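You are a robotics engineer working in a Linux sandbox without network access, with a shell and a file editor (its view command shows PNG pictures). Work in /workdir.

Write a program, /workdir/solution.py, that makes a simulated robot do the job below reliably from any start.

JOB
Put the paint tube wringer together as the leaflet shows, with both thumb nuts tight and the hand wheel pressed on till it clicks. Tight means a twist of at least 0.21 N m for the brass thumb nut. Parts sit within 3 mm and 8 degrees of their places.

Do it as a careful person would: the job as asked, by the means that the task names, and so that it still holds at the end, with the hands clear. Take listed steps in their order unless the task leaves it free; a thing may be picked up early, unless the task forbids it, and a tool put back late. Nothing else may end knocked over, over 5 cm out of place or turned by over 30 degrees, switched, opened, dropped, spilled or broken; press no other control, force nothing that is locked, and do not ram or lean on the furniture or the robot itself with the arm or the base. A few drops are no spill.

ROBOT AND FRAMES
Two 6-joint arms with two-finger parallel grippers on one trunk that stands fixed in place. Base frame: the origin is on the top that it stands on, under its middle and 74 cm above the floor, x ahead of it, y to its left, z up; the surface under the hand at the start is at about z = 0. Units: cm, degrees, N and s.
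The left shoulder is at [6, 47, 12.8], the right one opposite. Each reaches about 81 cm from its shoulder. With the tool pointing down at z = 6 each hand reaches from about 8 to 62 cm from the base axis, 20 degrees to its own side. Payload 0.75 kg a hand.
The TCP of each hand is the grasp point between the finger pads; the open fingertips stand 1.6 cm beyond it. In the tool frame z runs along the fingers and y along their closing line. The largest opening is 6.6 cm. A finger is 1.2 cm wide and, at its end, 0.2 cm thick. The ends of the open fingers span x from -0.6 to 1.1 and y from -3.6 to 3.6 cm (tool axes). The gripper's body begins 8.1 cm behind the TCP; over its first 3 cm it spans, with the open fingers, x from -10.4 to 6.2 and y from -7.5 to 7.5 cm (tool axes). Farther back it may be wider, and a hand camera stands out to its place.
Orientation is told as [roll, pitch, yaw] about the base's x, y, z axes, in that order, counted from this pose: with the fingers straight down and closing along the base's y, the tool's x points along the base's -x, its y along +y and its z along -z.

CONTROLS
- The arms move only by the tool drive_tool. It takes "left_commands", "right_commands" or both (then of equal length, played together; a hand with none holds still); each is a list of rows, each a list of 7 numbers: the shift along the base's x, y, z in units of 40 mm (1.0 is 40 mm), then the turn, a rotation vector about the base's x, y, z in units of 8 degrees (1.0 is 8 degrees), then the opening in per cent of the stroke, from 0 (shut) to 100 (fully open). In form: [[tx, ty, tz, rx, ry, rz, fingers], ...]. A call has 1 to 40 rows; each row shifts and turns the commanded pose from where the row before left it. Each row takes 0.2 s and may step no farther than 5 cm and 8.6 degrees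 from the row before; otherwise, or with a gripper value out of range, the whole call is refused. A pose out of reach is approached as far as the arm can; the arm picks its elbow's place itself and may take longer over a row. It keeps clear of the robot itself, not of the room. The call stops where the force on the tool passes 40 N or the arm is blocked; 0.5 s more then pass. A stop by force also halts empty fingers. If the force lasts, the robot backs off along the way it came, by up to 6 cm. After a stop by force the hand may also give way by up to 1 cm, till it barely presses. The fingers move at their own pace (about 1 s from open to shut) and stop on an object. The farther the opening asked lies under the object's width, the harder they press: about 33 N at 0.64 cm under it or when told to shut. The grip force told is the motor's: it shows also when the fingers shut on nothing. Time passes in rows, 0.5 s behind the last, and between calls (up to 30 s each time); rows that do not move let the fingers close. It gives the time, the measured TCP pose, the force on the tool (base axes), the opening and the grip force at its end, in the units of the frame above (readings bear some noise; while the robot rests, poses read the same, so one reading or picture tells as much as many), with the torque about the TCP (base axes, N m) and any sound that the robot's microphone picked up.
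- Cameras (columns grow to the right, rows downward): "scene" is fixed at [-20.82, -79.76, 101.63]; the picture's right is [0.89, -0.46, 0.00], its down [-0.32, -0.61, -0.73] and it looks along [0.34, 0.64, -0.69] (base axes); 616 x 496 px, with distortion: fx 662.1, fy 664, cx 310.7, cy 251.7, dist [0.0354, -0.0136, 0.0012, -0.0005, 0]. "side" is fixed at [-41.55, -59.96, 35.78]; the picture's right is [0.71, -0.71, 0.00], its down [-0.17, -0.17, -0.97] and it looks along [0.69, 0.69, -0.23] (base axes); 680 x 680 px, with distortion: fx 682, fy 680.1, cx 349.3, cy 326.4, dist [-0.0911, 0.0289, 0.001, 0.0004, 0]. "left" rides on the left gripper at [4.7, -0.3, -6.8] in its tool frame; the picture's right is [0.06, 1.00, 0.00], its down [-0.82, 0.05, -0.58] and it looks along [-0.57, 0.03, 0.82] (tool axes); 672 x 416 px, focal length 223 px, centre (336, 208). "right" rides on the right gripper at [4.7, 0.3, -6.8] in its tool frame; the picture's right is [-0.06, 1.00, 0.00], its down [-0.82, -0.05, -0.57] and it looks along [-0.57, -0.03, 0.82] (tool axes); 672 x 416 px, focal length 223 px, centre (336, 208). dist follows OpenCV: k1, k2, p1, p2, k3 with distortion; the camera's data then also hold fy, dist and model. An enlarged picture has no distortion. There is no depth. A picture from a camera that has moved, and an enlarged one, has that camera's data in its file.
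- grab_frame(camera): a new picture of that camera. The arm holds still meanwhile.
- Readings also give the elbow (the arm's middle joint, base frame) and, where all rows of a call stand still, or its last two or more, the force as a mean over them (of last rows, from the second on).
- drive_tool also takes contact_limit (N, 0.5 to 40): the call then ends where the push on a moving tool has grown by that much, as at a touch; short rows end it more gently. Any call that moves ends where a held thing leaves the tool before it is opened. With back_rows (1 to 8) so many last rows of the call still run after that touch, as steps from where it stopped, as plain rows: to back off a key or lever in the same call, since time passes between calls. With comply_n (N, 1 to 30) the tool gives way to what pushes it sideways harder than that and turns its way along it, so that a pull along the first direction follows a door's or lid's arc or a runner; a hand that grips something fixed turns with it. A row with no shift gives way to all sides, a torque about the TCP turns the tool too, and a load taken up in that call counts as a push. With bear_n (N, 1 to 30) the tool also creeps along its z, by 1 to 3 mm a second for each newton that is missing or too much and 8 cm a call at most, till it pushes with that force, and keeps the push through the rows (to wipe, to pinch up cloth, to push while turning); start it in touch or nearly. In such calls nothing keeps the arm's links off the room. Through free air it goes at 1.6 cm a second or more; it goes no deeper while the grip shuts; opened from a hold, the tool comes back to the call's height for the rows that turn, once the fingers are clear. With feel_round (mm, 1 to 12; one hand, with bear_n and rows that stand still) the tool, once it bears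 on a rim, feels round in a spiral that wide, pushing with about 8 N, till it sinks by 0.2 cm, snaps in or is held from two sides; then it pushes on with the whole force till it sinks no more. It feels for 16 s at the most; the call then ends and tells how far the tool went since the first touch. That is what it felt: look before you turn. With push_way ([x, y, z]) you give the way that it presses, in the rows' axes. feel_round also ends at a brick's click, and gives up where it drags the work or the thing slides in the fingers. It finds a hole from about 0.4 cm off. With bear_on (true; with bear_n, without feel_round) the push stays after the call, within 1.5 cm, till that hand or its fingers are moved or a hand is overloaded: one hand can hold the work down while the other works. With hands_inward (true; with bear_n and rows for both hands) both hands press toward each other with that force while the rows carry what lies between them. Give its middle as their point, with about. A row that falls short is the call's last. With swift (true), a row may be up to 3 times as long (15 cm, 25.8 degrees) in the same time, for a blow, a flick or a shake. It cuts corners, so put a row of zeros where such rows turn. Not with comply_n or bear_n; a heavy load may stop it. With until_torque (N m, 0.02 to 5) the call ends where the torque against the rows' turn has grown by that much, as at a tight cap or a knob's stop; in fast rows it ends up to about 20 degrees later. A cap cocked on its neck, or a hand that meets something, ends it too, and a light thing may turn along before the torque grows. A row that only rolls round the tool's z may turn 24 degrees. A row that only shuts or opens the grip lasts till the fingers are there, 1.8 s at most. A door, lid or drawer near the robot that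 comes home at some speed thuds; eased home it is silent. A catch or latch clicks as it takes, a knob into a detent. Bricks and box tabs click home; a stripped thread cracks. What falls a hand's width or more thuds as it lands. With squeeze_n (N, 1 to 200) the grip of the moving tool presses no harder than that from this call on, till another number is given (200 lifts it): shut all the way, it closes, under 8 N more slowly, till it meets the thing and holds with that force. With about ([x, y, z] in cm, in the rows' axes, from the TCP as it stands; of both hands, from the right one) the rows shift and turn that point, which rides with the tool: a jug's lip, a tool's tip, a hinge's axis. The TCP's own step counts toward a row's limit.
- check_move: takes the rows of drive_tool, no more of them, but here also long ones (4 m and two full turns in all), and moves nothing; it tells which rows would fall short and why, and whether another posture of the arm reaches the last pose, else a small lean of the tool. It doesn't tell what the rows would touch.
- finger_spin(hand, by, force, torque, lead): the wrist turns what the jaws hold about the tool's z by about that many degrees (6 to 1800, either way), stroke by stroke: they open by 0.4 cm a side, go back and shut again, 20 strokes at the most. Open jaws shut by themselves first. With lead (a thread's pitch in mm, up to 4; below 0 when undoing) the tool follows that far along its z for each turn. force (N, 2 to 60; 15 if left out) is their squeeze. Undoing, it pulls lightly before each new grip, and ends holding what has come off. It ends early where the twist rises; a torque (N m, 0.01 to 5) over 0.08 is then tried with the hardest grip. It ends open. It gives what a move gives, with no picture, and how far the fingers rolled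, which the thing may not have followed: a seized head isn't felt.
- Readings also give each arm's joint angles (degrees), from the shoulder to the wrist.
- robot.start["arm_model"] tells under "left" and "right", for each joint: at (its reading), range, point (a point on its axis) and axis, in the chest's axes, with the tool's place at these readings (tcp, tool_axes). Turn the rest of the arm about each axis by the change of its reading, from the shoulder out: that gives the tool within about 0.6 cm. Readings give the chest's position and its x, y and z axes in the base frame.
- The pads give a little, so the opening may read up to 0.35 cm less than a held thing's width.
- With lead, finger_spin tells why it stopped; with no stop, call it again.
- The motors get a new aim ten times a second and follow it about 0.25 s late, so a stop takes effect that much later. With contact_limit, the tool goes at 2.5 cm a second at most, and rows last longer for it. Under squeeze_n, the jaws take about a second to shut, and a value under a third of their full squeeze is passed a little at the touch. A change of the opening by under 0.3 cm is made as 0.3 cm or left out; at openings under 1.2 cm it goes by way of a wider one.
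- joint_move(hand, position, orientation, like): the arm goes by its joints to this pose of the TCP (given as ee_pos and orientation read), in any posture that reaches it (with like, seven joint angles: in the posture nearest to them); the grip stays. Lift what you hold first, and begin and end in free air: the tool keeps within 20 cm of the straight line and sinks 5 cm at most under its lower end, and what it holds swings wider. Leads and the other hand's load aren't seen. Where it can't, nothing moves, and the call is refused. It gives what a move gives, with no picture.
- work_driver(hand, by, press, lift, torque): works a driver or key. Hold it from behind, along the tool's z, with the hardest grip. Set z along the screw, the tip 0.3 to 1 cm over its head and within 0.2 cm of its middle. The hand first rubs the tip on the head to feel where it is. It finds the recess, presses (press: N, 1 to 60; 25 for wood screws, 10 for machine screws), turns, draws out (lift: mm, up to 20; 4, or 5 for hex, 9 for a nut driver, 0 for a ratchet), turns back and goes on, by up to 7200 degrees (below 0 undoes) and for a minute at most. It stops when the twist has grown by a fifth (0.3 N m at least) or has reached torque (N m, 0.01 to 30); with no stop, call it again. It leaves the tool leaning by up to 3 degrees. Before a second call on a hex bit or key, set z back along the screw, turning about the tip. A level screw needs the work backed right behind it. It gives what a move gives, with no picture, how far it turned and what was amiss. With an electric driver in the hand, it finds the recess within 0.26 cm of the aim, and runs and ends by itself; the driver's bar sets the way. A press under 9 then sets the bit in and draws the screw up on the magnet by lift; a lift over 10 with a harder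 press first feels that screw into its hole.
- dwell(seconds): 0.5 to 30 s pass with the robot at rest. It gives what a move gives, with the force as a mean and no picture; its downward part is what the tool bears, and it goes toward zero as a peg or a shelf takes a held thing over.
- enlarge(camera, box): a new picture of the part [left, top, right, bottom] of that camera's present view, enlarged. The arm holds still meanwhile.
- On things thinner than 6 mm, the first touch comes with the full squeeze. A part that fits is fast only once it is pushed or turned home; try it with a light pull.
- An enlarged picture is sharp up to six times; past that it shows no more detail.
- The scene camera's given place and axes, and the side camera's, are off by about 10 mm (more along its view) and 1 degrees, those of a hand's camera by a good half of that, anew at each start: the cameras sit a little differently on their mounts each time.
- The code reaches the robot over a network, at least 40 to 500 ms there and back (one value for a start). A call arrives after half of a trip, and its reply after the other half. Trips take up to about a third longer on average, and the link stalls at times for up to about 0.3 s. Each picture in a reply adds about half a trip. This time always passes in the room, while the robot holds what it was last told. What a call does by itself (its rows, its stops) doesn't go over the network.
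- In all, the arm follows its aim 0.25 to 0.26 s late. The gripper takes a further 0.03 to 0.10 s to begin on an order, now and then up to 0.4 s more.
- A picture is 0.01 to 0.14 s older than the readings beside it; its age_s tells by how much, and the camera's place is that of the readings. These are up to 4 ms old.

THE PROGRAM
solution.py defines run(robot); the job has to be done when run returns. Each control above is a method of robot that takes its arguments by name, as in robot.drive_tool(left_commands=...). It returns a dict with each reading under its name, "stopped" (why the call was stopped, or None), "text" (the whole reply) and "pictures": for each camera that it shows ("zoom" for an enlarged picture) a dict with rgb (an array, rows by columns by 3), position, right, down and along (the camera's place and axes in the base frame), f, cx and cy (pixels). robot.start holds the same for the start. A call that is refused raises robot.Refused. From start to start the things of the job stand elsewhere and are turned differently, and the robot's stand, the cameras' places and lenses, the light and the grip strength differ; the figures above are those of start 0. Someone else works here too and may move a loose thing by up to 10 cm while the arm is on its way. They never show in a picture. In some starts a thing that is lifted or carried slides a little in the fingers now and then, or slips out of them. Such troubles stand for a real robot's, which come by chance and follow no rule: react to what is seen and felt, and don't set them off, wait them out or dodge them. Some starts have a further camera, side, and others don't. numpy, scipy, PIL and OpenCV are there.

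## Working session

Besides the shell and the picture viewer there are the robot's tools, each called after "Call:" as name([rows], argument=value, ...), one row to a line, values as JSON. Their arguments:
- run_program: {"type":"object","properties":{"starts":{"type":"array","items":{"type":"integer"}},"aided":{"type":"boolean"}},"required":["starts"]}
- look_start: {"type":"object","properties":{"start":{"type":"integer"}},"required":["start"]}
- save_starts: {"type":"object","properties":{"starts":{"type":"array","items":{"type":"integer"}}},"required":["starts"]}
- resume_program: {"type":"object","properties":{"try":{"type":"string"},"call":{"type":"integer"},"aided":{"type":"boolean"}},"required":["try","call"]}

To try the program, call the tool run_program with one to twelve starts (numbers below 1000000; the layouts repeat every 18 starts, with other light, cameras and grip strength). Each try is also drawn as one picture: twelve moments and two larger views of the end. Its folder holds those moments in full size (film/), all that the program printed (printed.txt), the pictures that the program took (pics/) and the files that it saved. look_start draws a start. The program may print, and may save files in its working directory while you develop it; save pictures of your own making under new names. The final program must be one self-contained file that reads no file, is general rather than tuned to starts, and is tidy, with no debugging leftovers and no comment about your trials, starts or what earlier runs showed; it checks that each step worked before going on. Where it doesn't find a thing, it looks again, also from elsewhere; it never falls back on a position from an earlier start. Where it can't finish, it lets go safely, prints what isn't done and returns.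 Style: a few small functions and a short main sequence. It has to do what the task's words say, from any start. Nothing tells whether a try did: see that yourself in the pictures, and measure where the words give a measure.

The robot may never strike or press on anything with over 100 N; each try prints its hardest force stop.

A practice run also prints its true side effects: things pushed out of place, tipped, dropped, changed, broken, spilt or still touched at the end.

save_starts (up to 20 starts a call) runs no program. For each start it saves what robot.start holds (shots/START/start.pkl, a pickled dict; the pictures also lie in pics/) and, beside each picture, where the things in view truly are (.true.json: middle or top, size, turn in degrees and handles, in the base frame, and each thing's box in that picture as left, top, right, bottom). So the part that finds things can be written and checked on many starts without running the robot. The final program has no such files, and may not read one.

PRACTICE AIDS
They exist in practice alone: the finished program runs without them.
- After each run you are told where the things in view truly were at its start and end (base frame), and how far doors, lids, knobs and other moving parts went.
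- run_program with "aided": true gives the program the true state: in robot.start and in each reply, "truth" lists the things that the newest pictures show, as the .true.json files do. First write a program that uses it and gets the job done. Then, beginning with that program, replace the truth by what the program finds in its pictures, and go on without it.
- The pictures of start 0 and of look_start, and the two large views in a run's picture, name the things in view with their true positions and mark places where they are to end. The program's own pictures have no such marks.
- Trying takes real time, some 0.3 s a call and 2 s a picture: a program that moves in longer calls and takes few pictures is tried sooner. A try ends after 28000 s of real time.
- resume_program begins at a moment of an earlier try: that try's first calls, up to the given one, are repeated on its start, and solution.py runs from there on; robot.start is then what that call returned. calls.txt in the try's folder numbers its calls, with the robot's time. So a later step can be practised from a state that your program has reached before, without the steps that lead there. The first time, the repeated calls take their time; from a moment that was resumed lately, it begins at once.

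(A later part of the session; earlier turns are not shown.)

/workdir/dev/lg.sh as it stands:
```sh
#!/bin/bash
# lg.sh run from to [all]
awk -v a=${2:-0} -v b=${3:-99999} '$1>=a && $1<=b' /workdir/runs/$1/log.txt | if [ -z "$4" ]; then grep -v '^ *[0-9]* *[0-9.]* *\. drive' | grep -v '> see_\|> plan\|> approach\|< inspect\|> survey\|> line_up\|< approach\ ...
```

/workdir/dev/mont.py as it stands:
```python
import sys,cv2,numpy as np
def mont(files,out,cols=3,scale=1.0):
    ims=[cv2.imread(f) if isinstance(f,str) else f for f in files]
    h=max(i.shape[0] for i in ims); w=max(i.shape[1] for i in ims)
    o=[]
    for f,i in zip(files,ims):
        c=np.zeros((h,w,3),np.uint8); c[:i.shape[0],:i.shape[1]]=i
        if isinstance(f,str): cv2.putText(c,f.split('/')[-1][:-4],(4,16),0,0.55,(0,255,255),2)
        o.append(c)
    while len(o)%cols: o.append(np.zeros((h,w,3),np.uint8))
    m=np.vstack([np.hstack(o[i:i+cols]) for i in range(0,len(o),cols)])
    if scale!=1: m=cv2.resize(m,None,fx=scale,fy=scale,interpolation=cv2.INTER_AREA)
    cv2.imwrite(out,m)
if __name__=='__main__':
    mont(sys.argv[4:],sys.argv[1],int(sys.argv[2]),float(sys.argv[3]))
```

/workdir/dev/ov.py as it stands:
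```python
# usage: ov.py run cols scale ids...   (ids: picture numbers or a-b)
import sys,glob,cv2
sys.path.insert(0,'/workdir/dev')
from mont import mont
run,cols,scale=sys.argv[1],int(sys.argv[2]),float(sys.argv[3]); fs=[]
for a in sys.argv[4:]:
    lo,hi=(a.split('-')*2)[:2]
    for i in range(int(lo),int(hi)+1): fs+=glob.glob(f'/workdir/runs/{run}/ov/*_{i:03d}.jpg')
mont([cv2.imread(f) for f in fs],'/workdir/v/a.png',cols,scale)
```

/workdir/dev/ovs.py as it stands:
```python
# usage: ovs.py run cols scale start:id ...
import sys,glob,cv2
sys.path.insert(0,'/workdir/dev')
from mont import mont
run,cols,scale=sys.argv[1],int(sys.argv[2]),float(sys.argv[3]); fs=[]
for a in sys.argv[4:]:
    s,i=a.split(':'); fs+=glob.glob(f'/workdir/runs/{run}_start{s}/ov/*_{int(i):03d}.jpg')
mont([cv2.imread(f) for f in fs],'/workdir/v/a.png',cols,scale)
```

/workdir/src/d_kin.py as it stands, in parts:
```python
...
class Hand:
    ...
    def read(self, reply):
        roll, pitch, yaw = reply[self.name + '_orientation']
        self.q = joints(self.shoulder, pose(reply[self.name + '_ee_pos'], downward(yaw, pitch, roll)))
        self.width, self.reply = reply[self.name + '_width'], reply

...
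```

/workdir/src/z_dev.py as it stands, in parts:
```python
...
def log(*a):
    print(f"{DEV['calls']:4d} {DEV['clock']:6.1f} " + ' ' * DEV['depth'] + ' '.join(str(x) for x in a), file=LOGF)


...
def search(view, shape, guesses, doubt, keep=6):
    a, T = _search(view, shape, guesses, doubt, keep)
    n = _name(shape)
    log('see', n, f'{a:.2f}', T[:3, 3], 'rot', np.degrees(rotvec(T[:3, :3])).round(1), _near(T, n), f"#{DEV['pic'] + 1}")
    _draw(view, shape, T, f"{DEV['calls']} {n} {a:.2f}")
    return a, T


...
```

```bash
cd /workdir && dev/lg.sh 037_start24 0 56 | cut -c1-180 | grep -v 'joint_' | sed -n 18,100p
```

```text
 28 80.0 see BRASS 0.74 [24.49 23.71 2.36] rot [-0.7 0.1 0.3] true [25.0, 23.2, 2.4] yaw -54.0 tilt 90 #10
 28 80.0 see BRASS 0.74 [24.49 23.71 2.38] rot [-0.8 -7.4 0.3] true [25.0, 23.2, 2.4] yaw -54.0 tilt 90 #11
 28 80.0 > inspect left bridge plate [38.99 23.82 1.54]
 29 80.0 see PLATE 0.75 [39.07 23.81 1.89] rot [-0.6 -0.5 0.3] true [39.5, 24.0, 1.8] yaw -90.0 tilt 0 #12
 29 80.0 see PLATE 0.75 [39.07 23.81 1.88] rot [-0.6 -0.6 0.3] true [39.5, 24.0, 1.8] yaw -90.0 tilt 0 #13
 29 80.0 > inspect left steel roller [31. 23.44 1.47]
 30 80.0 see STEEL 0.68 [31.06 23.79 2.59] rot [-0.2 -0.1 0.4] true [31.5, 24.0, 2.4] yaw -55.0 tilt 90 #14
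 30 80.0 see STEEL 0.69 [31.05 23.79 2.6 ] rot [-0.1 -4.5 0.4] true [31.5, 24.0, 2.4] yaw -55.0 tilt 90 #15
 30 80.0 > inspect left tube bed [23.68 33.13 2.39]
 31 80.0 see BED 0.60 [23.29 31.98 2.07] rot [ 125.7 -2.7 -125.4] true [40.1, -1.7, 3.0] yaw 48.0 tilt 0 #16
 31 80.0 see BED 0.61 [23.67 33.13 2.99] rot [ 1.6 6.4 90.2] true [40.1, -1.7, 3.0] yaw 48.0 tilt 0 #17
 31 80.0 > inspect left hand wheel [35.74 27.34 2.31]
 32 80.0 see WHEEL 0.17 [36. 28.81 2.63] rot [ 62.4 -68.7 -51. ] true [36.3, -18.1, 2.1] yaw -13.0 tilt 0 #18
 32 80.0 see WHEEL 0.23 [35.41 27.69 2.73] rot [43.4 52.9 71.8] true [36.3, -18.1, 2.1] yaw -13.0 tilt 0 #19
 32 80.0 > inspect left thumb nut [36.25 20.35 1.42]
 33 80.0 see NUT 0.32 [36.48 20.27 1.81] rot [ 72.1 -68.5 -66.2] true [28.5, -6.7, 1.3] yaw -170.0 tilt 0 #20
 33 80.0 see NUT 0.38 [36.27 20.46 2.21] rot [46.9 50.5 91.2] true [28.5, -6.7, 1.3] yaw -170.0 tilt 0 #21
 33 80.0 > inspect left thumb nut [53.45 32.59 0.9 ]
 34 80.0 see NUT 0.18 [54.05 31.62 0.55] rot [ 0.7 -0.7 -4.1] true [28.5, -6.7, 1.3] yaw -170.0 tilt 0 #22
 34 80.0 see NUT 0.28 [52.47 32.84 1.37] rot [42.1 41. 85.9] true [28.5, -6.7, 1.3] yaw -170.0 tilt 0 #23
 34 80.0 > inspect left thumb nut [36.25 20.35 1.42]
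 35 80.0 see NUT 0.32 [36.44 20.32 1.98] rot [ 71.5 -68.5 -66.9] true [28.5, -6.7, 1.3] yaw -170.0 tilt 0 #24
 35 80.0 see NUT 0.38 [36.38 20.35 1.98] rot [49.4 50.3 96.2] true [28.5, -6.7, 1.3] yaw -170.0 tilt 0 #25
 35 80.0 > inspect left thumb nut [53.45 32.59 0.9 ]
 36 80.0 see NUT 0.17 [55.09 31.89 1.38] rot [89.1 -3.6 -3.8] true [28.5, -6.7, 1.3] yaw -170.0 tilt 0 #26
 36 80.0 see NUT 0.27 [52.46 33.2 1.37] rot [41. 45.7 89.4] true [28.5, -6.7, 1.3] yaw -170.0 tilt 0 #27
 36 80.0 > inspect left white spacer block [36.16 22.58 1.4 ]
 37 80.0 see BLOCK 0.34 [36.56 21.43 1.48] rot [ 0.7 -0.1 106.6] true [16.5, -4.3, 0.7] yaw 165.0 tilt 0 #28
 37 80.0 see BLOCK 0.38 [36.53 21.49 1.55] rot [ 23.1 9. -76.5] true [16.5, -4.3, 0.7] yaw 165.0 tilt 0 #29
 37 80.0 > inspect left white spacer block [36.18 25.73 1.43]
 38 80.0 see BLOCK 0.28 [36.53 26.12 1.24] rot [69. 69.8 70.8] true [16.5, -4.3, 0.7] yaw 165.0 tilt 0 #30
 38 80.0 see BLOCK 0.34 [36.47 27.19 1.7 ] rot [ 25.2 17.9 -75.5] true [16.5, -4.3, 0.7] yaw 165.0 tilt 0 #31
 38 80.0 > inspect left white spacer block [36.04 28.62 1.28]
 39 80.0 see BLOCK 0.26 [37.3 28.45 1.55] rot [67.1 68.4 68.8] true [16.5, -4.3, 0.7] yaw 165.0 tilt 0 #32
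 39 80.0 see BLOCK 0.28 [36.54 27.69 1.36] rot [ 26.4 -18.3 -80.9] true [16.5, -4.3, 0.7] yaw 165.0 tilt 0 #33
 39 80.0 > inspect left white spacer block [36.16 22.58 1.4 ]
 40 80.0 see BLOCK 0.34 [36.7 21.33 1.27] rot [ 0.1 -0.3 103.6] true [16.5, -4.3, 0.7] yaw 165.0 tilt 0 #34
 40 80.0 see BLOCK 0.35 [36.52 21.52 1.57] rot [ 23.4 10.8 -74.2] true [16.5, -4.3, 0.7] yaw 165.0 tilt 0 #35
 40 80.0 > inspect left white spacer block [36.18 25.73 1.43]
 41 80.0 see BLOCK 0.30 [36.4 26.23 1.63] rot [70.6 69.9 69.9] true [16.5, -4.3, 0.7] yaw 165.0 tilt 0 #36
 41 80.0 see BLOCK 0.35 [36.5 27.17 1.62] rot [ 26.2 17.7 -75.9] true [16.5, -4.3, 0.7] yaw 165.0 tilt 0 #37
 41 80.0 > inspect left white spacer block [36.04 28.62 1.28]
 42 80.0 see BLOCK 0.24 [37.31 27.31 1.55] rot [74.2 57.2 61.4] true [16.5, -4.3, 0.7] yaw 165.0 tilt 0 #38
 42 80.0 see BLOCK 0.31 [36.56 27.73 1.41] rot [ 30.8 -17.9 -80. ] true [16.5, -4.3, 0.7] yaw 165.0 tilt 0 #39
 44 134.3 > inspect right hand wheel [ 36.15 -18.68 2.74]
 45 134.3 see WHEEL 0.75 [ 35.86 -18.21 2.09] rot [-0. -0.9 2.6] true [36.3, -18.1, 2.1] yaw -13.0 tilt 0 #40
 45 134.3 see WHEEL 0.75 [ 35.86 -18.21 2.08] rot [-0.1 -1.1 2.5] true [36.3, -18.1, 2.1] yaw -13.0 tilt 0 #41
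 45 134.3 > inspect right thumb nut [28.03 -6.61 0.88]
 46 134.3 see NUT 0.69 [27.96 -6.84 1.02] rot [ 0.4 0.3 -0.9] true [28.5, -6.7, 1.3] yaw -170.0 tilt 0 #42
 46 134.3 see NUT 0.69 [27.96 -6.84 1.02] rot [ 0.6 0.3 44.5] true [28.5, -6.7, 1.3] yaw -170.0 tilt 0 #43
 46 134.3 > inspect right thumb nut [ 19.53 -15.24 1.63]
 47 134.3 see NUT 0.26 [ 19.89 -14.69 1.15] rot [60.7 83.3 81.4] true [28.5, -6.7, 1.3] yaw -170.0 tilt 0 #44
 47 134.3 see NUT 0.22 [ 19.63 -15.65 1.46] rot [ 36.8 -22.2 -57.3] true [28.5, -6.7, 1.3] yaw -170.0 tilt 0 #45
 47 134.3 > inspect right thumb nut [38.25 -3.85 1.77]
 48 134.3 see NUT 0.24 [39.55 -4.07 1.98] rot [ 41.7 -100.7 -100.9] true [28.5, -6.7, 1.3] yaw -170.0 tilt 0 #46
 48 134.3 see NUT 0.41 [38.61 -3.49 2.21] rot [ 30.8 70.5 128.6] true [28.5, -6.7, 1.3] yaw -170.0 tilt 0 #47
 48 134.3 > inspect right white spacer block [ 19.7 -15.08 1.43]
 49 134.3 see BLOCK 0.38 [ 19.97 -14.86 0.09] rot [62.2 83.3 84.9] true [20.1, -14.9, 0.9] yaw -159.0 tilt 37 #48
 49 134.3 see BLOCK 0.68 [ 19.62 -15.26 1.32] rot [ 32.5 -21.8 -66.5] true [20.1, -14.9, 0.9] yaw -159.0 tilt 37 #49
 49 134.3 > inspect right white spacer block [16.03 -4.53 0.95]
 50 134.3 see BLOCK 0.62 [16.02 -4.71 0.95] rot [ 0.1 0.1 74.8] true [16.5, -4.3, 0.7] yaw 165.0 tilt 0 #50
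 50 134.3 see BLOCK 0.62 [16.02 -4.72 0.96] rot [ 0.2 0.1 74.8] true [16.5, -4.3, 0.7] yaw 165.0 tilt 0 #51
 52 167.7 > inspect right thumb nut [ 30.64 -25.94 0.29]
 53 167.7 see NUT 0.68 [ 30.72 -26.06 1.06] rot [ 0.1 -0.8 4.3] true [31.2, -26.2, 1.3] yaw -17.0 tilt 0 #52
 53 167.7 see NUT 0.68 [ 30.71 -26.06 1.07] rot [ 0.2 -0.1 15.3] true [31.2, -26.2, 1.3] yaw -17.0 tilt 0 #53
 53 167.7 > inspect right red pressure block [ 5.1 -21.86 0.2 ]
 54 167.7 see BLOCK 0.74 [ 5.5 -21.85 0.52] rot [ 0.4 1.2 141.6] true [6.0, -21.9, 0.7] yaw -129.0 tilt 0 #54
 54 167.7 see BLOCK 0.74 [ 5.49 -21.85 0.52] rot [ 0.5 1.3 141.6] true [6.0, -21.9, 0.7] yaw -129.0 tilt 0 #55
 54 167.7 > inspect right red pressure block [ 19.36 -21.16 1.13]
 55 167.7 see BLOCK 0.73 [ 19.16 -20.51 0.7 ] rot [56.3 87.1 87. ] true [19.6, -20.6, 0.9] yaw 24.0 tilt 90 #56
 55 167.7 see BLOCK 0.35 [ 19.35 -20.67 0.75] rot [ 12. 22.8 -58.7] true [19.6, -20.6, 0.9] yaw 24.0 tilt 90 #57
 55 167.7 < survey None cpu 95.7
 55 167.7 CHECKPOINT before brass roller
 55 167.7 > fetch brass roller
 55 167.7 < plan (left,grip(w2.48 z[ 0. 0. -1.] p[0. 0. 1.] True),[24.49 23.71 2.36],None) cpu 0.0
 56 189.7 > inspect left brass roller [24.49 23.71 2.36]
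```

```bash
cd /workdir && python3 dev/ov.py 037_start24 3 0.7 12 16 17 ; ls runs/037_start24/pics | head -60 | tr '\n' ' '
```

```text
000_left.json 000_left.png 000_right.json 000_right.png 000_scene.json 000_scene.png 000_side.json 000_side.png 003_zoom.json 003_zoom.png 006_zoom.json 006_zoom.png 008_zoom.json 008_zoom.png 011_zoom.json 011_zoom.png 014_zoom.json 014_zoom.png 017_zoom.json 017_zoom.png 020_zoom.json 020_zoom.png 024_zoom.json 024_zoom.png 027_zoom.json 027_zoom.png 030_zoom.json 030_zoom.png 034_zoom.json 034_zoom.png 038_zoom.json 038_zoom.png 039_zoom.json 039_zoom.png 041_zoom.json 041_zoom.png 042_zoom.json 042_zoom.png 044_zoom.json 044_zoom.png 045_zoom.json 045_zoom.png 047_zoom.json 047_zoom.png 048_zoom.json 048_zoom.png 050_zoom.json 050_zoom.png 051_zoom.json 051_zoom.png 052_zoom.json 052_zoom.png 054_zoom.json 054_zoom.png 055_zoom.json 055_zoom.png 056_zoom.json 056_zoom.png 058_zoom.json 058_zoom.png 
```

View /workdir/v/a.png

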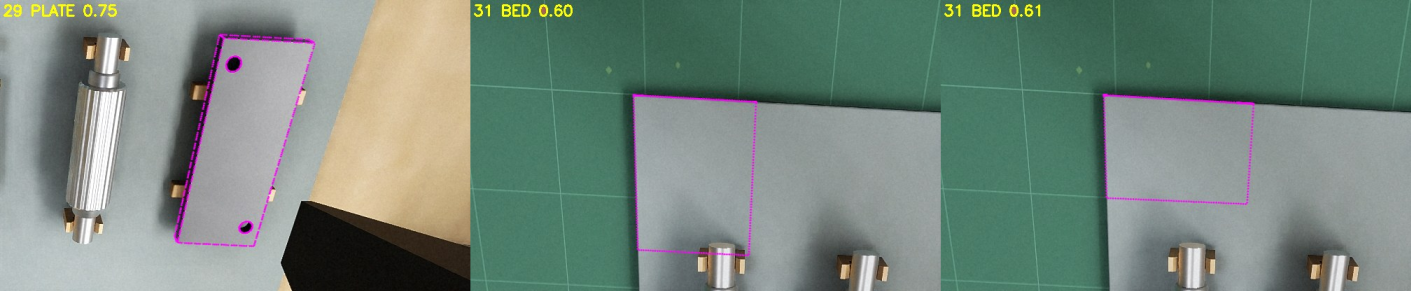

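```bash
cd /workdir && cat > dev/y2.py <<'EOF'
import re,glob,numpy as np,collections
R=collections.defaultdict(list)
for f in sorted(glob.glob('/workdir/runs/037_*/log.txt')):
    L=open(f).read().split('\n')
    for i,l in enumerate(L):
        if '> inspect' in l:
            best=None
            for m in L[i+1:i+3]:
                r=re.search(r'see (\w+) ([\d.]+) \[(.*?)\].*true \[(.*?)\].*#(\d+)',m)
                if r:
                    p=np.array(r[3].split(),float); t=np.array(r[4].split(','),float)
                    c=(float(r[2]),r[1],np.linalg.norm((p-t)[:2])<1.6,f.split('/')[3][9:]+':'+r[5])
                    best=max(best,c) if best else c
            if best: R[best[1],best[2]].append((best[0],best[3]))
for k in sorted(R):
    v=sorted(R[k]); print(k,len(v), v[:6] if k[1] else v[::-1][:8])
EOF
python3 dev/y2.py; grep -h 'see BED' runs/037_*/log.txt | cut -c1-150
```

```text
('BED', np.False_) 10 [(0.61, '24:17'), (0.42, '28:55'), (0.39, '18:18'), (0.37, '28:35'), (0.34, '28:17'), (0.34, '18:17'), (0.31, '28:37'), (0.3, '28:53')]
('BED', np.True_) 8 [(0.81, '22:17'), (0.84, '28:61'), (0.86, '18:37'), (0.87, '21:21'), (0.87, '32:213'), (0.88, '19:37')]
('BLOCK', np.False_) 48 [(0.62, '21:45'), (0.55, '32:39'), (0.53, '32:33'), (0.5, '22:40'), (0.5, '21:37'), (0.49, '22:36'), (0.49, '21:41'), (0.44, '18:27')]
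('BLOCK', np.True_) 103 [(0.53, '22:91'), (0.6, '22:49'), (0.6, '22:97'), (0.62, '24:51'), (0.64, '22:71'), (0.64, '22:99')]
('BRASS', np.False_) 1 [(0.72, '22:61')]
('BRASS', np.True_) 15 [(0.67, '27:11'), (0.67, '27:51'), (0.69, '28:63'), (0.7, '19:10'), (0.71, '19:49'), (0.71, '28:11')]
('NUT', np.False_) 45 [(0.58, '32:52'), (0.55, '28:43'), (0.45, '32:66'), (0.44, '32:26'), (0.43, '32:22'), (0.41, '24:47'), (0.4, '21:29'), (0.39, '22:33')]
('NUT', np.True_) 28 [(0.64, '32:191'), (0.67, '24:195'), (0.67, '32:164'), (0.68, '24:161'), (0.68, '24:53'), (0.69, '24:188')]
('PLATE', np.False_) 27 [(0.65, '21:104'), (0.59, '21:100'), (0.54, '21:92'), (0.52, '21:81'), (0.52, '21:106'), (0.51, '21:83'), (0.49, '21:13'), (0.49, '21:103')]
('PLATE', np.True_) 17 [(0.36, '24:143'), (0.55, '24:144'), (0.71, '27:13'), (0.71, '27:132'), (0.73, '28:13'), (0.74, '19:13')]
('STEEL', np.True_) 16 [(0.58, '27:87'), (0.6, '27:15'), (0.61, '21:19'), (0.65, '19:15'), (0.65, '21:148'), (0.66, '22:14')]
('WHEEL', np.False_) 14 [(0.41, '27:27'), (0.37, '22:18'), (0.35, '21:47'), (0.32, '22:20'), (0.28, '32:47'), (0.27, '32:45'), (0.27, '21:23'), (0.26, '27:29')]
('WHEEL', np.True_) 9 [(0.61, '18:49'), (0.64, '22:57'), (0.66, '32:63'), (0.75, '24:41'), (0.78, '27:45'), (0.79, '32:223')]
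  31   82.2   see BED 0.34 [18.45 15.13  1.77] rot [-70.2  69.7  69.4] true [39.4, -4.3, 3.0] yaw -109.0 tilt 0 #16
  31   82.2   see BED 0.34 [18.55 16.51  2.2 ] rot [ 5.4  5.1 86.6] true [39.4, -4.3, 3.0] yaw -109.0 tilt 0 #17
  32   82.2   see BED 0.39 [28.16 32.37  3.11] rot [ 68.6 -70.3 -67.2] true [39.4, -4.3, 3.0] yaw -109.0 tilt 0 #18
  32   82.2   see BED 0.34 [27.63 32.59  2.87] rot [ 3.5  7.6 85.9] true [39.4, -4.3, 3.0] yaw -109.0 tilt 0 #19
  43  133.6   see BED 0.86 [39.39 -4.17  2.79] rot [ -0.    0.1 161.7] true [39.4, -4.3, 3.0] yaw -109.0 tilt 0 #36
  43  133.6   see BED 0.86 [39.39 -4.17  2.79] rot [ -0.    0.1 161.7] true [39.4, -4.3, 3.0] yaw -109.0 tilt 0 #37
  31   78.3   see BED 0.23 [27.05 32.55  3.3 ] rot [ 64.6 -72.4 -74.7] true [41.1, -6.0, 3.0] yaw -70.0 tilt 0 #16
  31   78.3   see BED 0.28 [29.94 31.74  2.81] rot [-1.9 -3.6 -1.5] true [41.1, -6.0, 3.0] yaw -70.0 tilt 0 #17
  32   78.3   see BED 0.24 [10.63  3.02  1.94] rot [-48.1  79.9  53. ] true [41.1, -6.0, 3.0] yaw -70.0 tilt 0 #18
  32   78.3   see BED 0.27 [11.23  4.27  2.35] rot [ 0.1  6.3 64.9] true [41.1, -6.0, 3.0] yaw -70.0 tilt 0 #19
  43  129.3   see BED 0.88 [41.06 -5.5   2.86] rot [ 0.   0.1 21.3] true [41.1, -6.0, 3.0] yaw -70.0 tilt 0 #36
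  43  129.3   see BED 0.88 [41.06 -5.5   2.86] rot [ 0.   0.1 21.3] true [41.1, -6.0, 3.0] yaw -70.0 tilt 0 #37
  33   78.5   see BED 0.87 [34.84  7.64  2.93] rot [-0.6  0.2 91.4] true [34.9, 7.7, 3.0] yaw 1.0 tilt 0 #20
  33   78.5   see BED 0.87 [34.84  7.64  2.93] rot [-0.6  0.2 91.4] true [34.9, 7.7, 3.0] yaw 1.0 tilt 0 #21
  31   80.1   see BED 0.81 [42.17  3.62  2.77] rot [ -0.5   2.7 172.2] true [42.1, 3.0, 3.0] yaw 81.0 tilt 0 #16
  31   80.1   see BED 0.81 [42.17  3.62  2.77] rot [-1.8 -0.4 -7.8] true [42.1, 3.0, 3.0] yaw 81.0 tilt 0 #17
  31   80.0   see BED 0.60 [23.29 31.98  2.07] rot [ 125.7   -2.7 -125.4] true [40.1, -1.7, 3.0] yaw 48.0 tilt 0 #16
  31   80.0   see BED 0.61 [23.67 33.13  2.99] rot [ 1.6  6.4 90.2] true [40.1, -1.7, 3.0] yaw 48.0 tilt 0 #17
  37  131.1   see BED 0.92 [38.19 -3.49  2.79] rot [ 0.1  0.  58. ] true [38.1, -3.4, 3.0] yaw -32.0 tilt 0 #24
  37  131.1   see BED 0.92 [38.19 -3.49  2.79] rot [ 0.1  0.  58. ] true [38.1, -3.4, 3.0] yaw -32.0 tilt 0 #25
  31   78.5   see BED 0.34 [18.99 14.82  1.68] rot [-0.4 90.9 -0.3] true [40.2, 2.1, 3.0] yaw -93.0 tilt 0 #16
  31   78.5   see BED 0.34 [19.68 15.42  1.98] rot [ 11.8   0.3 175.3] true [40.2, 2.1, 3.0] yaw -93.0 tilt 0 #17
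  42  127.4   see BED 0.31 [19.65 13.1   2.87] rot [  -2.9 -124.6 -126.9] true [40.2, 2.1, 3.0] yaw -93.0 tilt 0 #34
  42  127.4   see BED 0.37 [20.   13.28  2.34] rot [ 5.2  2.4 93.9] true [40.2, 2.1, 3.0] yaw -93.0 tilt 0 #35
  43  127.4   see BED 0.31 [19.58  8.75  2.21] rot [0.  2.2 0.3] true [40.2, 2.1, 3.0] yaw -93.0 tilt 0 #36
  43  127.4   see BED 0.31 [19.57  8.79  2.17] rot [1.2 2.2 0.1] true [40.2, 2.1, 3.0] yaw -93.0 tilt 0 #37
  53  164.4   see BED 0.29 [13.43 -2.84  2.19] rot [-2.3  2.9 25.7] true [40.2, 2.1, 3.0] yaw -93.0 tilt 0 #52
  53  164.4   see BED 0.30 [13.44 -2.91  2.05] rot [-4.7  2.5 25.8] true [40.2, 2.1, 3.0] yaw -93.0 tilt 0 #53
  54  164.4   see BED 0.34 [14.57 -5.23  2.15] rot [ 3.2  4.3 25.6] true [40.2, 2.1, 3.0] yaw -93.0 tilt 0 #54
  54  164.4   see BED 0.42 [14.54 -5.18  2.13] rot [ 4.   4.5 25.6] true [40.2, 2.1, 3.0] yaw -93.0 tilt 0 #55
  59  180.3   see BED 0.84 [40.65  1.76  2.7 ] rot [-0.3  0.1 -3.4] true [40.2, 2.1, 3.0] yaw -93.0 tilt 0 #60
  59  180.3   see BED 0.84 [40.65  1.76  2.7 ] rot [-0.3  0.1 -3.4] true [40.2, 2.1, 3.0] yaw -93.0 tilt 0 #61
  31   77.2   see BED 0.92 [40.16  8.28  2.63] rot [-0.3 -0.1 -6.4] true [40.2, 8.4, 3.0] yaw -97.0 tilt 0 #16
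  31   77.2   see BED 0.92 [40.16  8.28  2.63] rot [-0.3 -0.1 -6.4] true [40.2, 8.4, 3.0] yaw -97.0 tilt 0 #17
 502  893.8    see BED 0.87 [39.77  8.2   3.01] rot [  0.6  -0.7 173.6] true [40.2, 8.4, 3.0] yaw -97.0 tilt 0 #212
 502  893.8    see BED 0.87 [39.77  8.2   3.01] rot [  0.6  -0.7 173.6] true [40.2, 8.4, 3.0] yaw -97.0 tilt 0 #213
 504  896.9   see BED 0.68 [39.83  8.22  3.04] rot [  3.   -1.1 173.4] true [40.2, 8.4, 3.0] yaw -97.0 tilt 0 #214
 510  903.5   see BED 0.72 [39.83  8.01  7.46] rot [  2.3  -0.9 173. ] true [40.2, 8.2, 7.4] yaw -97.0 tilt 0 #215
 514  914.6   see BED 0.94 [24.88  9.19  8.24] rot [-0.5  2.2 -0.8] true [25.3, 9.4, 8.3] yaw 89.0 tilt 2 #216
 517  916.4   see BED 0.77 [24.94  9.67  6.45] rot [-1.4 -1.8  0.6] true [25.4, 9.9, 6.5] yaw 90.0 tilt 1 #218
 526  927.7  see BED 0.90 [24.97  9.48  4.27] rot [-0.4  0.5  1.9] true [25.3, 9.7, 4.4] yaw 91.0 tilt 0 #221
```

```bash
cd /workdir && python3 dev/ovs.py 037 4 0.55 21:45 32:39 32:33 22:40 32:52 28:43 21:104 21:100 21:92 21:81 21:13 22:91 22:49 22:97 27:87 27:15 22:17 28:61 24:143 24:144
```

```text
(no output)
```

View /workdir/v/a.png

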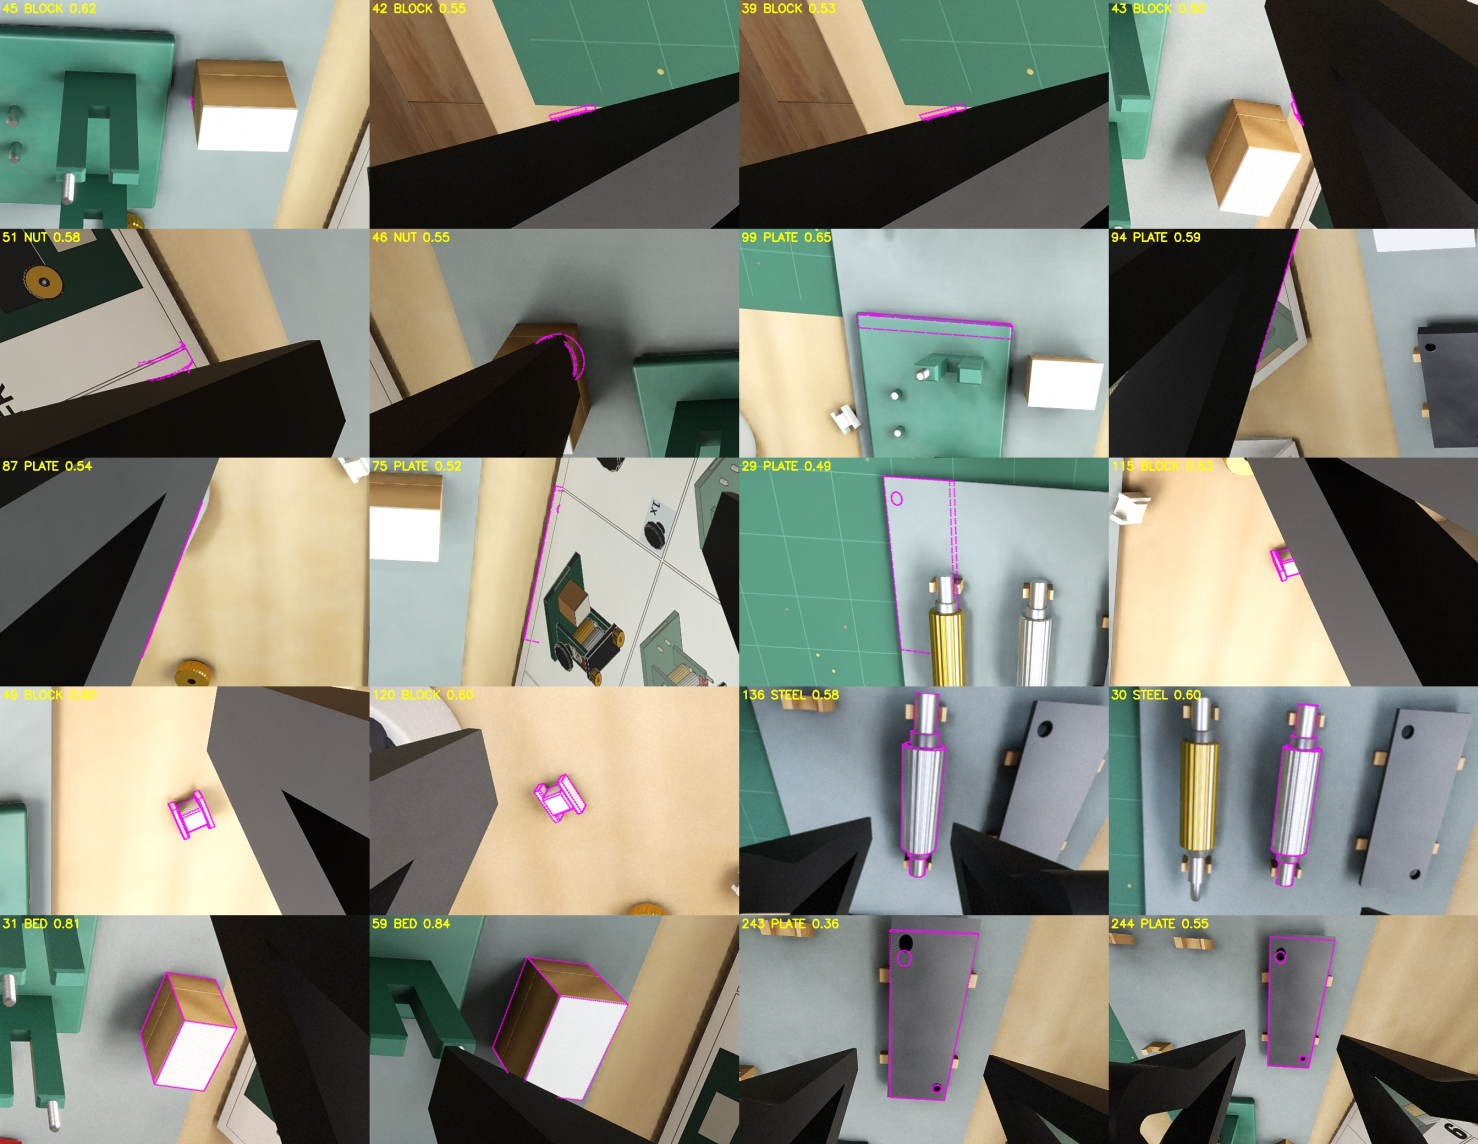

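```bash
cd /workdir && for r in $(ls runs | grep -E '^0(2[2-9]|3[0-7])'); do n=$(grep -c ' roll ' runs/$r/log.txt 2>/dev/null); [ "${n:-0}" -gt 0 ] && echo $r $n; done; grep -h 'roll 160\|roll -1[2-5]' runs/037_start32/log.txt runs/032_start2/log.txt runs/033_start2/log.txt | cut -c1-190
```

```text
025_start2 3
026_start2 16
027_start2 12
032_start2 16
033_start2 18
037_start24 50
037_start32 49
 303  577.2  roll 160 -> 159 tq 0.05 w 2.67  [([32.4, 4.6, 12.6], 125.0), ([28.9, 9.0, 6.5], -90.0)]
 311  591.4  roll 160 -> 159 tq 0.07 w 2.67  [([32.4, 4.5, 12.4], 155.0), ([28.9, 9.0, 6.5], -90.0)]
 319  604.9  roll 160 -> 159 tq 0.01 w 2.73  [([32.4, 4.5, 12.3], -166.0), ([28.9, 9.0, 6.5], -90.0)]
 328  619.6  roll 160 -> 160 tq -0.01 w 2.67  [([32.4, 4.5, 12.3], -116.0), ([28.9, 9.1, 6.5], -90.0)]
 336  634.1  roll 160 -> 159 tq 0.07 w 2.67  [([32.4, 4.5, 12.2], -84.0), ([28.9, 9.1, 6.5], -90.0)]
 344  647.8  roll 160 -> 159 tq 0.01 w 2.67  [([32.4, 4.6, 12.1], -54.0), ([28.9, 9.1, 6.5], -90.0)]
 353  662.4  roll 160 -> 140 tq -0.01 w 2.54 stop [([32.0, 4.6, 12.0], 11.0), ([28.7, 9.2, 6.5], -92.0)]
 364  676.3  roll -157 -> -158 tq 0.14 w 2.69  [([32.0, 4.6, 12.0], 11.0), ([28.7, 9.2, 6.5], -92.0)]
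 365  677.0  roll -155 -> -155 tq 0.16 w 2.67  [([32.0, 4.6, 12.0], 11.0), ([28.7, 9.2, 6.5], -92.0)]
 366  677.9  roll -152 -> -151 tq 0.04 w 2.65  [([32.0, 4.6, 12.0], 11.0), ([28.7, 9.2, 6.5], -92.0)]
 367  678.6  roll -148 -> -149 tq 0.18 w 2.65  [([32.0, 4.6, 12.0], 11.0), ([28.7, 9.2, 6.5], -92.0)]
 368  679.4  roll -146 -> -146 tq 0.30 w 2.62  [([32.0, 4.6, 12.0], 11.0), ([28.7, 9.2, 6.5], -92.0)]
 369  680.3  roll -143 -> -143 tq 0.36 w 2.65  [([32.0, 4.6, 12.0], 10.0), ([28.6, 9.2, 6.5], -92.0)]
 370  681.1  roll -140 -> -141 tq 0.47 w 2.65  [([32.0, 4.6, 12.0], 8.0), ([28.6, 9.2, 6.5], -92.0)]
 416  756.7  roll 160 -> 160 tq 0.04 w 2.67  [([29.2, 13.8, 12.5], -82.0), ([32.0, 4.8, 12.0], 9.0), ([28.6, 9.4, 6.5], -91.0)]
 424  770.5  roll 160 -> 159 tq 0.02 w 2.67  [([29.2, 13.9, 12.4], -51.0), ([32.0, 4.8, 12.0], 9.0), ([28.6, 9.4, 6.5], -91.0)]
 432  786.4  roll 160 -> 159 tq 0.04 w 2.67  [([29.2, 13.9, 12.3], -21.0), ([32.0, 4.8, 12.0], 9.0), ([28.6, 9.4, 6.5], -91.0)]
 440  800.5  roll 160 -> 159 tq 0.05 w 2.73  [([29.2, 13.9, 12.2], 17.0), ([32.0, 4.8, 12.0], 9.0), ([28.6, 9.4, 6.5], -91.0)]
 448  815.3  roll 160 -> 159 tq 0.03 w 2.67  [([29.2, 14.0, 12.2], 68.0), ([32.2, 5.0, 12.0], 10.0), ([28.7, 9.5, 6.5], -90.0)]
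 456  830.1  roll 160 -> 159 tq 0.02 w 2.67  [([29.1, 14.1, 12.1], 98.0), ([32.2, 5.1, 12.0], 10.0), ([28.7, 9.6, 6.5], -90.0)]
 464  843.8  roll 160 -> 124 tq 0.02 w 2.46 stop [([29.1, 14.3, 12.0], -143.0), ([32.3, 5.3, 12.0], 11.0), ([28.7, 9.8, 6.5], -89.0)]
 473  855.4  roll -156 -> -157 tq 0.36 w 2.69  [([29.1, 14.3, 12.0], -144.0), ([32.3, 5.3, 12.0], 11.0), ([28.7, 9.8, 6.5], -89.0)]
 474  856.1  roll -154 -> -154 tq 0.34 w 2.71  [([29.1, 14.3, 12.0], -144.0), ([32.3, 5.3, 12.0], 11.0), ([28.7, 9.8, 6.5], -89.0)]
 475  856.9  roll -151 -> -151 tq 0.26 w 2.71  [([29.1, 14.3, 12.0], -144.0), ([32.3, 5.3, 12.0], 11.0), ([28.7, 9.8, 6.5], -89.0)]
 476  857.6  roll -148 -> -148 tq 0.26 w 2.69  [([29.1, 14.3, 12.0], -144.0), ([32.3, 5.3, 12.0], 11.0), ([28.7, 9.8, 6.5], -89.0)]
 477  858.6  roll -145 -> -145 tq 0.14 w 2.67  [([29.1, 14.3, 12.0], -144.0), ([32.3, 5.3, 12.0], 11.0), ([28.7, 9.8, 6.5], -89.0)]
 478  859.3  roll -142 -> -142 tq 0.10 w 2.65  [([29.1, 14.3, 12.0], -144.0), ([32.3, 5.3, 12.0], 11.0), ([28.7, 9.8, 6.5], -89.0)]
 479  860.2  roll -139 -> -139 tq 0.25 w 2.62  [([29.1, 14.3, 12.0], -144.0), ([32.3, 5.3, 12.0], 11.0), ([28.7, 9.8, 6.5], -89.0)]
 480  860.9  roll -136 -> -137 tq 0.33 w 2.65  [([29.1, 14.3, 12.0], -145.0), ([32.3, 5.3, 12.0], 11.0), ([28.7, 9.8, 6.5], -89.0)]
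 489  871.5  roll 160 -> -102 tq -0.11 w 2.69 stop [([29.1, 14.3, 12.0], -146.0), ([32.3, 5.4, 12.0], 11.0), ([28.7, 9.8, 6.5], -88.0)]
 497  879.7  roll -158 -> -159 tq 0.37 w 2.67  [([29.1, 14.3, 12.0], -146.0), ([32.3, 5.4, 12.0], 11.0), ([28.7, 9.8, 6.5], -88.0)]
 288  635.4  roll 160 -> 159 tq 0.04 w 2.66  [([27.4, -0.4, 12.5], -91.0), ([23.9, 4.1, 6.5], -90.0)]
 296  650.5  roll 160 -> 159 tq 0.04 w 2.66  [([27.5, -0.2, 12.5], -61.0), ([24.0, 4.2, 6.5], -89.0)]
 304  664.9  roll 160 -> 159 tq 0.09 w 2.66  [([27.5, -0.3, 12.3], -28.0), ([24.0, 4.2, 6.5], -89.0)]
 312  680.2  roll 160 -> 159 tq 0.02 w 2.72  [([27.5, -0.3, 12.2], 13.0), ([23.9, 4.2, 6.5], -89.0)]
 320  694.7  roll 160 -> 159 tq 0.06 w 2.66  [([27.7, -0.1, 12.2], 60.0), ([24.1, 4.3, 6.5], -88.0)]
 328  709.0  roll 160 -> 159 tq 0.02 w 2.72  [([27.7, -0.1, 12.1], 99.0), ([24.1, 4.3, 6.5], -88.0)]
 336  723.9  roll 160 -> 139 tq -0.19 w 2.69 stop [([27.7, -0.1, 12.0], 170.0), ([24.0, 4.3, 6.5], -88.0)]
 344  734.8  roll -157 -> -158 tq 0.37 w 2.62  [([27.7, -0.1, 12.0], 169.0), ([24.0, 4.3, 6.5], -88.0)]
 396  839.0  roll 160 -> 159 tq 0.04 w 2.72  [([27.7, -0.1, 12.0], 169.0), ([24.4, 8.8, 12.5], 8.0), ([24.0, 4.3, 6.5], -88.0)]
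 406  857.3  roll 160 -> 159 tq 0.05 w 2.66  [([28.0, 0.3, 12.0], 171.0), ([24.3, 9.1, 12.4], 60.0), ([24.2, 4.6, 6.5], -86.0)]
 414  871.9  roll 160 -> 159 tq 0.05 w 2.66  [([28.0, 0.4, 12.0], 172.0), ([24.3, 9.1, 12.3], 92.0), ([24.2, 4.6, 6.5], -86.0)]
 423  887.6  roll 160 -> 159 tq 0.05 w 2.66  [([28.1, 0.5, 12.0], 172.0), ([24.3, 9.2, 12.2], 123.0), ([24.2, 4.7, 6.5], -85.0)]
 431  902.9  roll 160 -> 159 tq 0.05 w 2.66  [([28.2, 0.8, 12.0], 174.0), ([24.2, 9.4, 12.1], 152.0), ([24.2, 4.9, 6.5], -84.0)]
 439  918.2  roll 160 -> 159 tq 0.02 w 2.72  [([28.1, 0.8, 12.0], 174.0), ([24.2, 9.4, 12.1], -167.0), ([24.2, 4.9, 6.5], -84.0)]
 447  933.0  roll 160 -> 87 tq -0.02 w 2.59 stop [([28.1, 0.8, 12.0], 174.0), ([24.2, 9.4, 12.0], -45.0), ([24.2, 4.9, 6.5], -84.0)]
 455  943.9  roll -157 -> -158 tq 0.13 w 2.62  [([28.1, 0.8, 12.0], 174.0), ([24.2, 9.4, 12.0], -45.0), ([24.2, 4.9, 6.5], -84.0)]
 456  944.8  roll -155 -> -155 tq 0.29 w 2.62  [([28.1, 0.8, 12.0], 174.0), ([24.2, 9.4, 12.0], -45.0), ([24.2, 4.9, 6.5], -84.0)]
 457  945.6  roll -152 -> -153 tq 0.42 w 2.62  [([28.1, 0.8, 12.0], 174.0), ([24.2, 9.4, 12.0], -45.0), ([24.2, 4.9, 6.5], -84.0)]
```

```bash
cd /workdir && dev/lg.sh 037_start24 371 389 all | cut -c1-330; sed -n 1,40p runs/037_start24/calls.txt | cut -c1-200 | head -5; grep -n '^ *374\|^ *514' runs/037_start24/calls.txt | cut -c1-600
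```

```text
 371 757.5 . drive_ l 5 [32.36 -0.76 12.88] w 4.36 F [ 10. -19.1 2.8] tq [0.2, 0.23, 0.05] 
 372 758.7 . drive_ l 3 [32.21 -0.74 13.04] w 4.36 F [ 0.6 -0.9 -4.9] tq [-0.1, -0.13, 0.03] 
 372 758.7 < reach_nut 0.17 cpu 0.5
 373 760.5 . drive_ l 1 {'squeeze_n': 15} [32.31 -0.74 13.08] w 2.74 F [ 5.1 -11.5 -0.5] tq [0.19, 0.14, -0.05] 
 374 764.7 . drive_ l 14 {'until_torque': 0.15} [32.66 -1.32 13.56] w 0.48 F [ 0.8 -2.6 0.2] tq [0.15, 0.12, 0.04] stopped in row 14 (left hand): the held thing left the tool; the commanded pose is now the measured one s
 374 764.7 roll 160 -> 150 tq 0.04 w 0.48 stop [([31.4, 0.0, 12.0], 123.0), ([28.1, 4.7, 6.5], -93.0)]
 375 766.1 . drive_ l 1 {'squeeze_n': 200} [32.74 -1.32 13.55] w 4.36 F [ 4.2 -6.7 2.9] tq [0.12, 0.08, -0.04] 
 376 767.5 . drive_ l 4 [32.85 -1.33 16.85] w 4.36 F [-9.8 17.8 -6.5] tq [-0.22, -0.16, 0.05] 
 376 767.5 > reach_nut left thumb nut
 377 768.3 . joint_ l 0 {'hand': 'left', 'position': [32.85, -1.33, 16.85], 'orientation': [0.5, 4.0, 147.6]} [32.89 -1.35 16.4 ] w 4.36 F [-3.1 5.7 0.6] tq [-0.12, -0.06, 0.01] 
 378 771.7 . drive_ l 14 [32.83 -1.26 16.08] w 4.36 F [ 3.8 -6.8 4.8] tq [0.21, 0.11, 0.01] 
 378 771.7 roll -160 -> -159 tq -0.01 w 4.36 [([31.4, 0.0, 12.0], 123.0), ([28.1, 4.7, 6.5], -93.0)]
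 379 771.7 see NUT 0.70 [31.09 -0.06 12.08] rot [-0.8 -0.6 0.6] true [31.4, 0.0, 12.0] yaw 123.0 tilt 0 #181
 380 774.0 . drive_ l 5 [31.24 -0.36 13.3 ] w 4.36 F [ 9. -17.6 4. ] tq [0.24, 0.17, 0.0] 
 380 774.0 < reach_nut 0.12 cpu 0.5
 381 775.0 . drive_ l 1 {'squeeze_n': 200} [31.23 -0.35 13.32] w 2.68 F [ 3.5 -7. -0.4] tq [0.02, -0.03, 0.02] 
 382 775.8 . drive_ l 1 [31.23 -0.35 13.32] w 2.68 F [ 5.7 -11.5 -0.4] tq [0.16, 0.07, 0.36] 
 382 775.8 roll -158 -> -159 tq 0.36 w 2.68 [([31.4, 0.0, 12.0], 122.0), ([28.1, 4.7, 6.5], -93.0)]
 383 776.6 . drive_ l 1 [31.24 -0.34 13.32] w 2.68 F [ 8.1 -17.2 2.1] tq [0.22, 0.02, 0.35] 
 383 776.6 roll -156 -> -157 tq 0.35 w 2.68 [([31.4, 0.0, 12.0], 120.0), ([28.1, 4.7, 6.5], -93.0)]
 384 777.4 . drive_ l 1 [31.25 -0.33 13.32] w 2.68 F [ 4.9 -10.5 0.3] tq [0.01, -0.09, 0.25] 
 384 777.4 roll -154 -> -154 tq 0.25 w 2.68 [([31.4, 0.0, 12.0], 120.0), ([28.1, 4.7, 6.5], -93.0)]
 385 778.3 . drive_ l 1 [31.27 -0.31 13.33] w 2.68 F [ 8.4 -15.5 2. ] tq [0.2, 0.05, 0.28] 
 385 778.3 roll -151 -> -150 tq 0.28 w 2.68 [([31.4, 0.0, 12.0], 119.0), ([28.1, 4.7, 6.5], -93.0)]
 386 779.1 . drive_ l 1 [31.29 -0.28 13.32] w 2.68 F [ 7.2 -10.6 -0.1] tq [0.08, 0.09, 0.2] 
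 386 779.1 roll -147 -> -147 tq 0.20 w 2.68 [([31.4, 0.0, 12.0], 119.0), ([28.1, 4.7, 6.5], -93.0)]
 387 779.9 . drive_ l 1 [31.3 -0.27 13.33] w 2.66 F [ 5.8 -12. -0.4] tq [0.14, 0.01, 0.13] 
 387 779.9 roll -144 -> -144 tq 0.13 w 2.66 [([31.4, 0.0, 12.0], 119.0), ([28.1, 4.7, 6.5], -93.0)]
 388 780.7 . drive_ l 1 [31.32 -0.26 13.34] w 2.64 F [ 7.3 -11.8 0.1] tq [0.12, 0.08, 0.07] 
 388 780.7 roll -141 -> -141 tq 0.07 w 2.64 [([31.4, 0.0, 12.0], 119.0), ([28.1, 4.7, 6.5], -93.0)]
 389 781.5 . drive_ l 1 [31.34 -0.24 13.34] w 2.64 F [ 6.6 -10.4 0.8] tq [0.08, 0.08, 0.2] 
 389 781.5 roll -138 -> -138 tq 0.20 w 2.64 [([31.4, 0.0, 12.0], 119.0), ([28.1, 4.7, 6.5], -93.0)]
1 5.4 s drive_tool
2 5.5 s enlarge
3 12.0 s drive_tool
4 12.1 s enlarge
5 14.1 s drive_tool
374:374 764.7 s drive_tool
514:514 1006.2 s drive_tool
```

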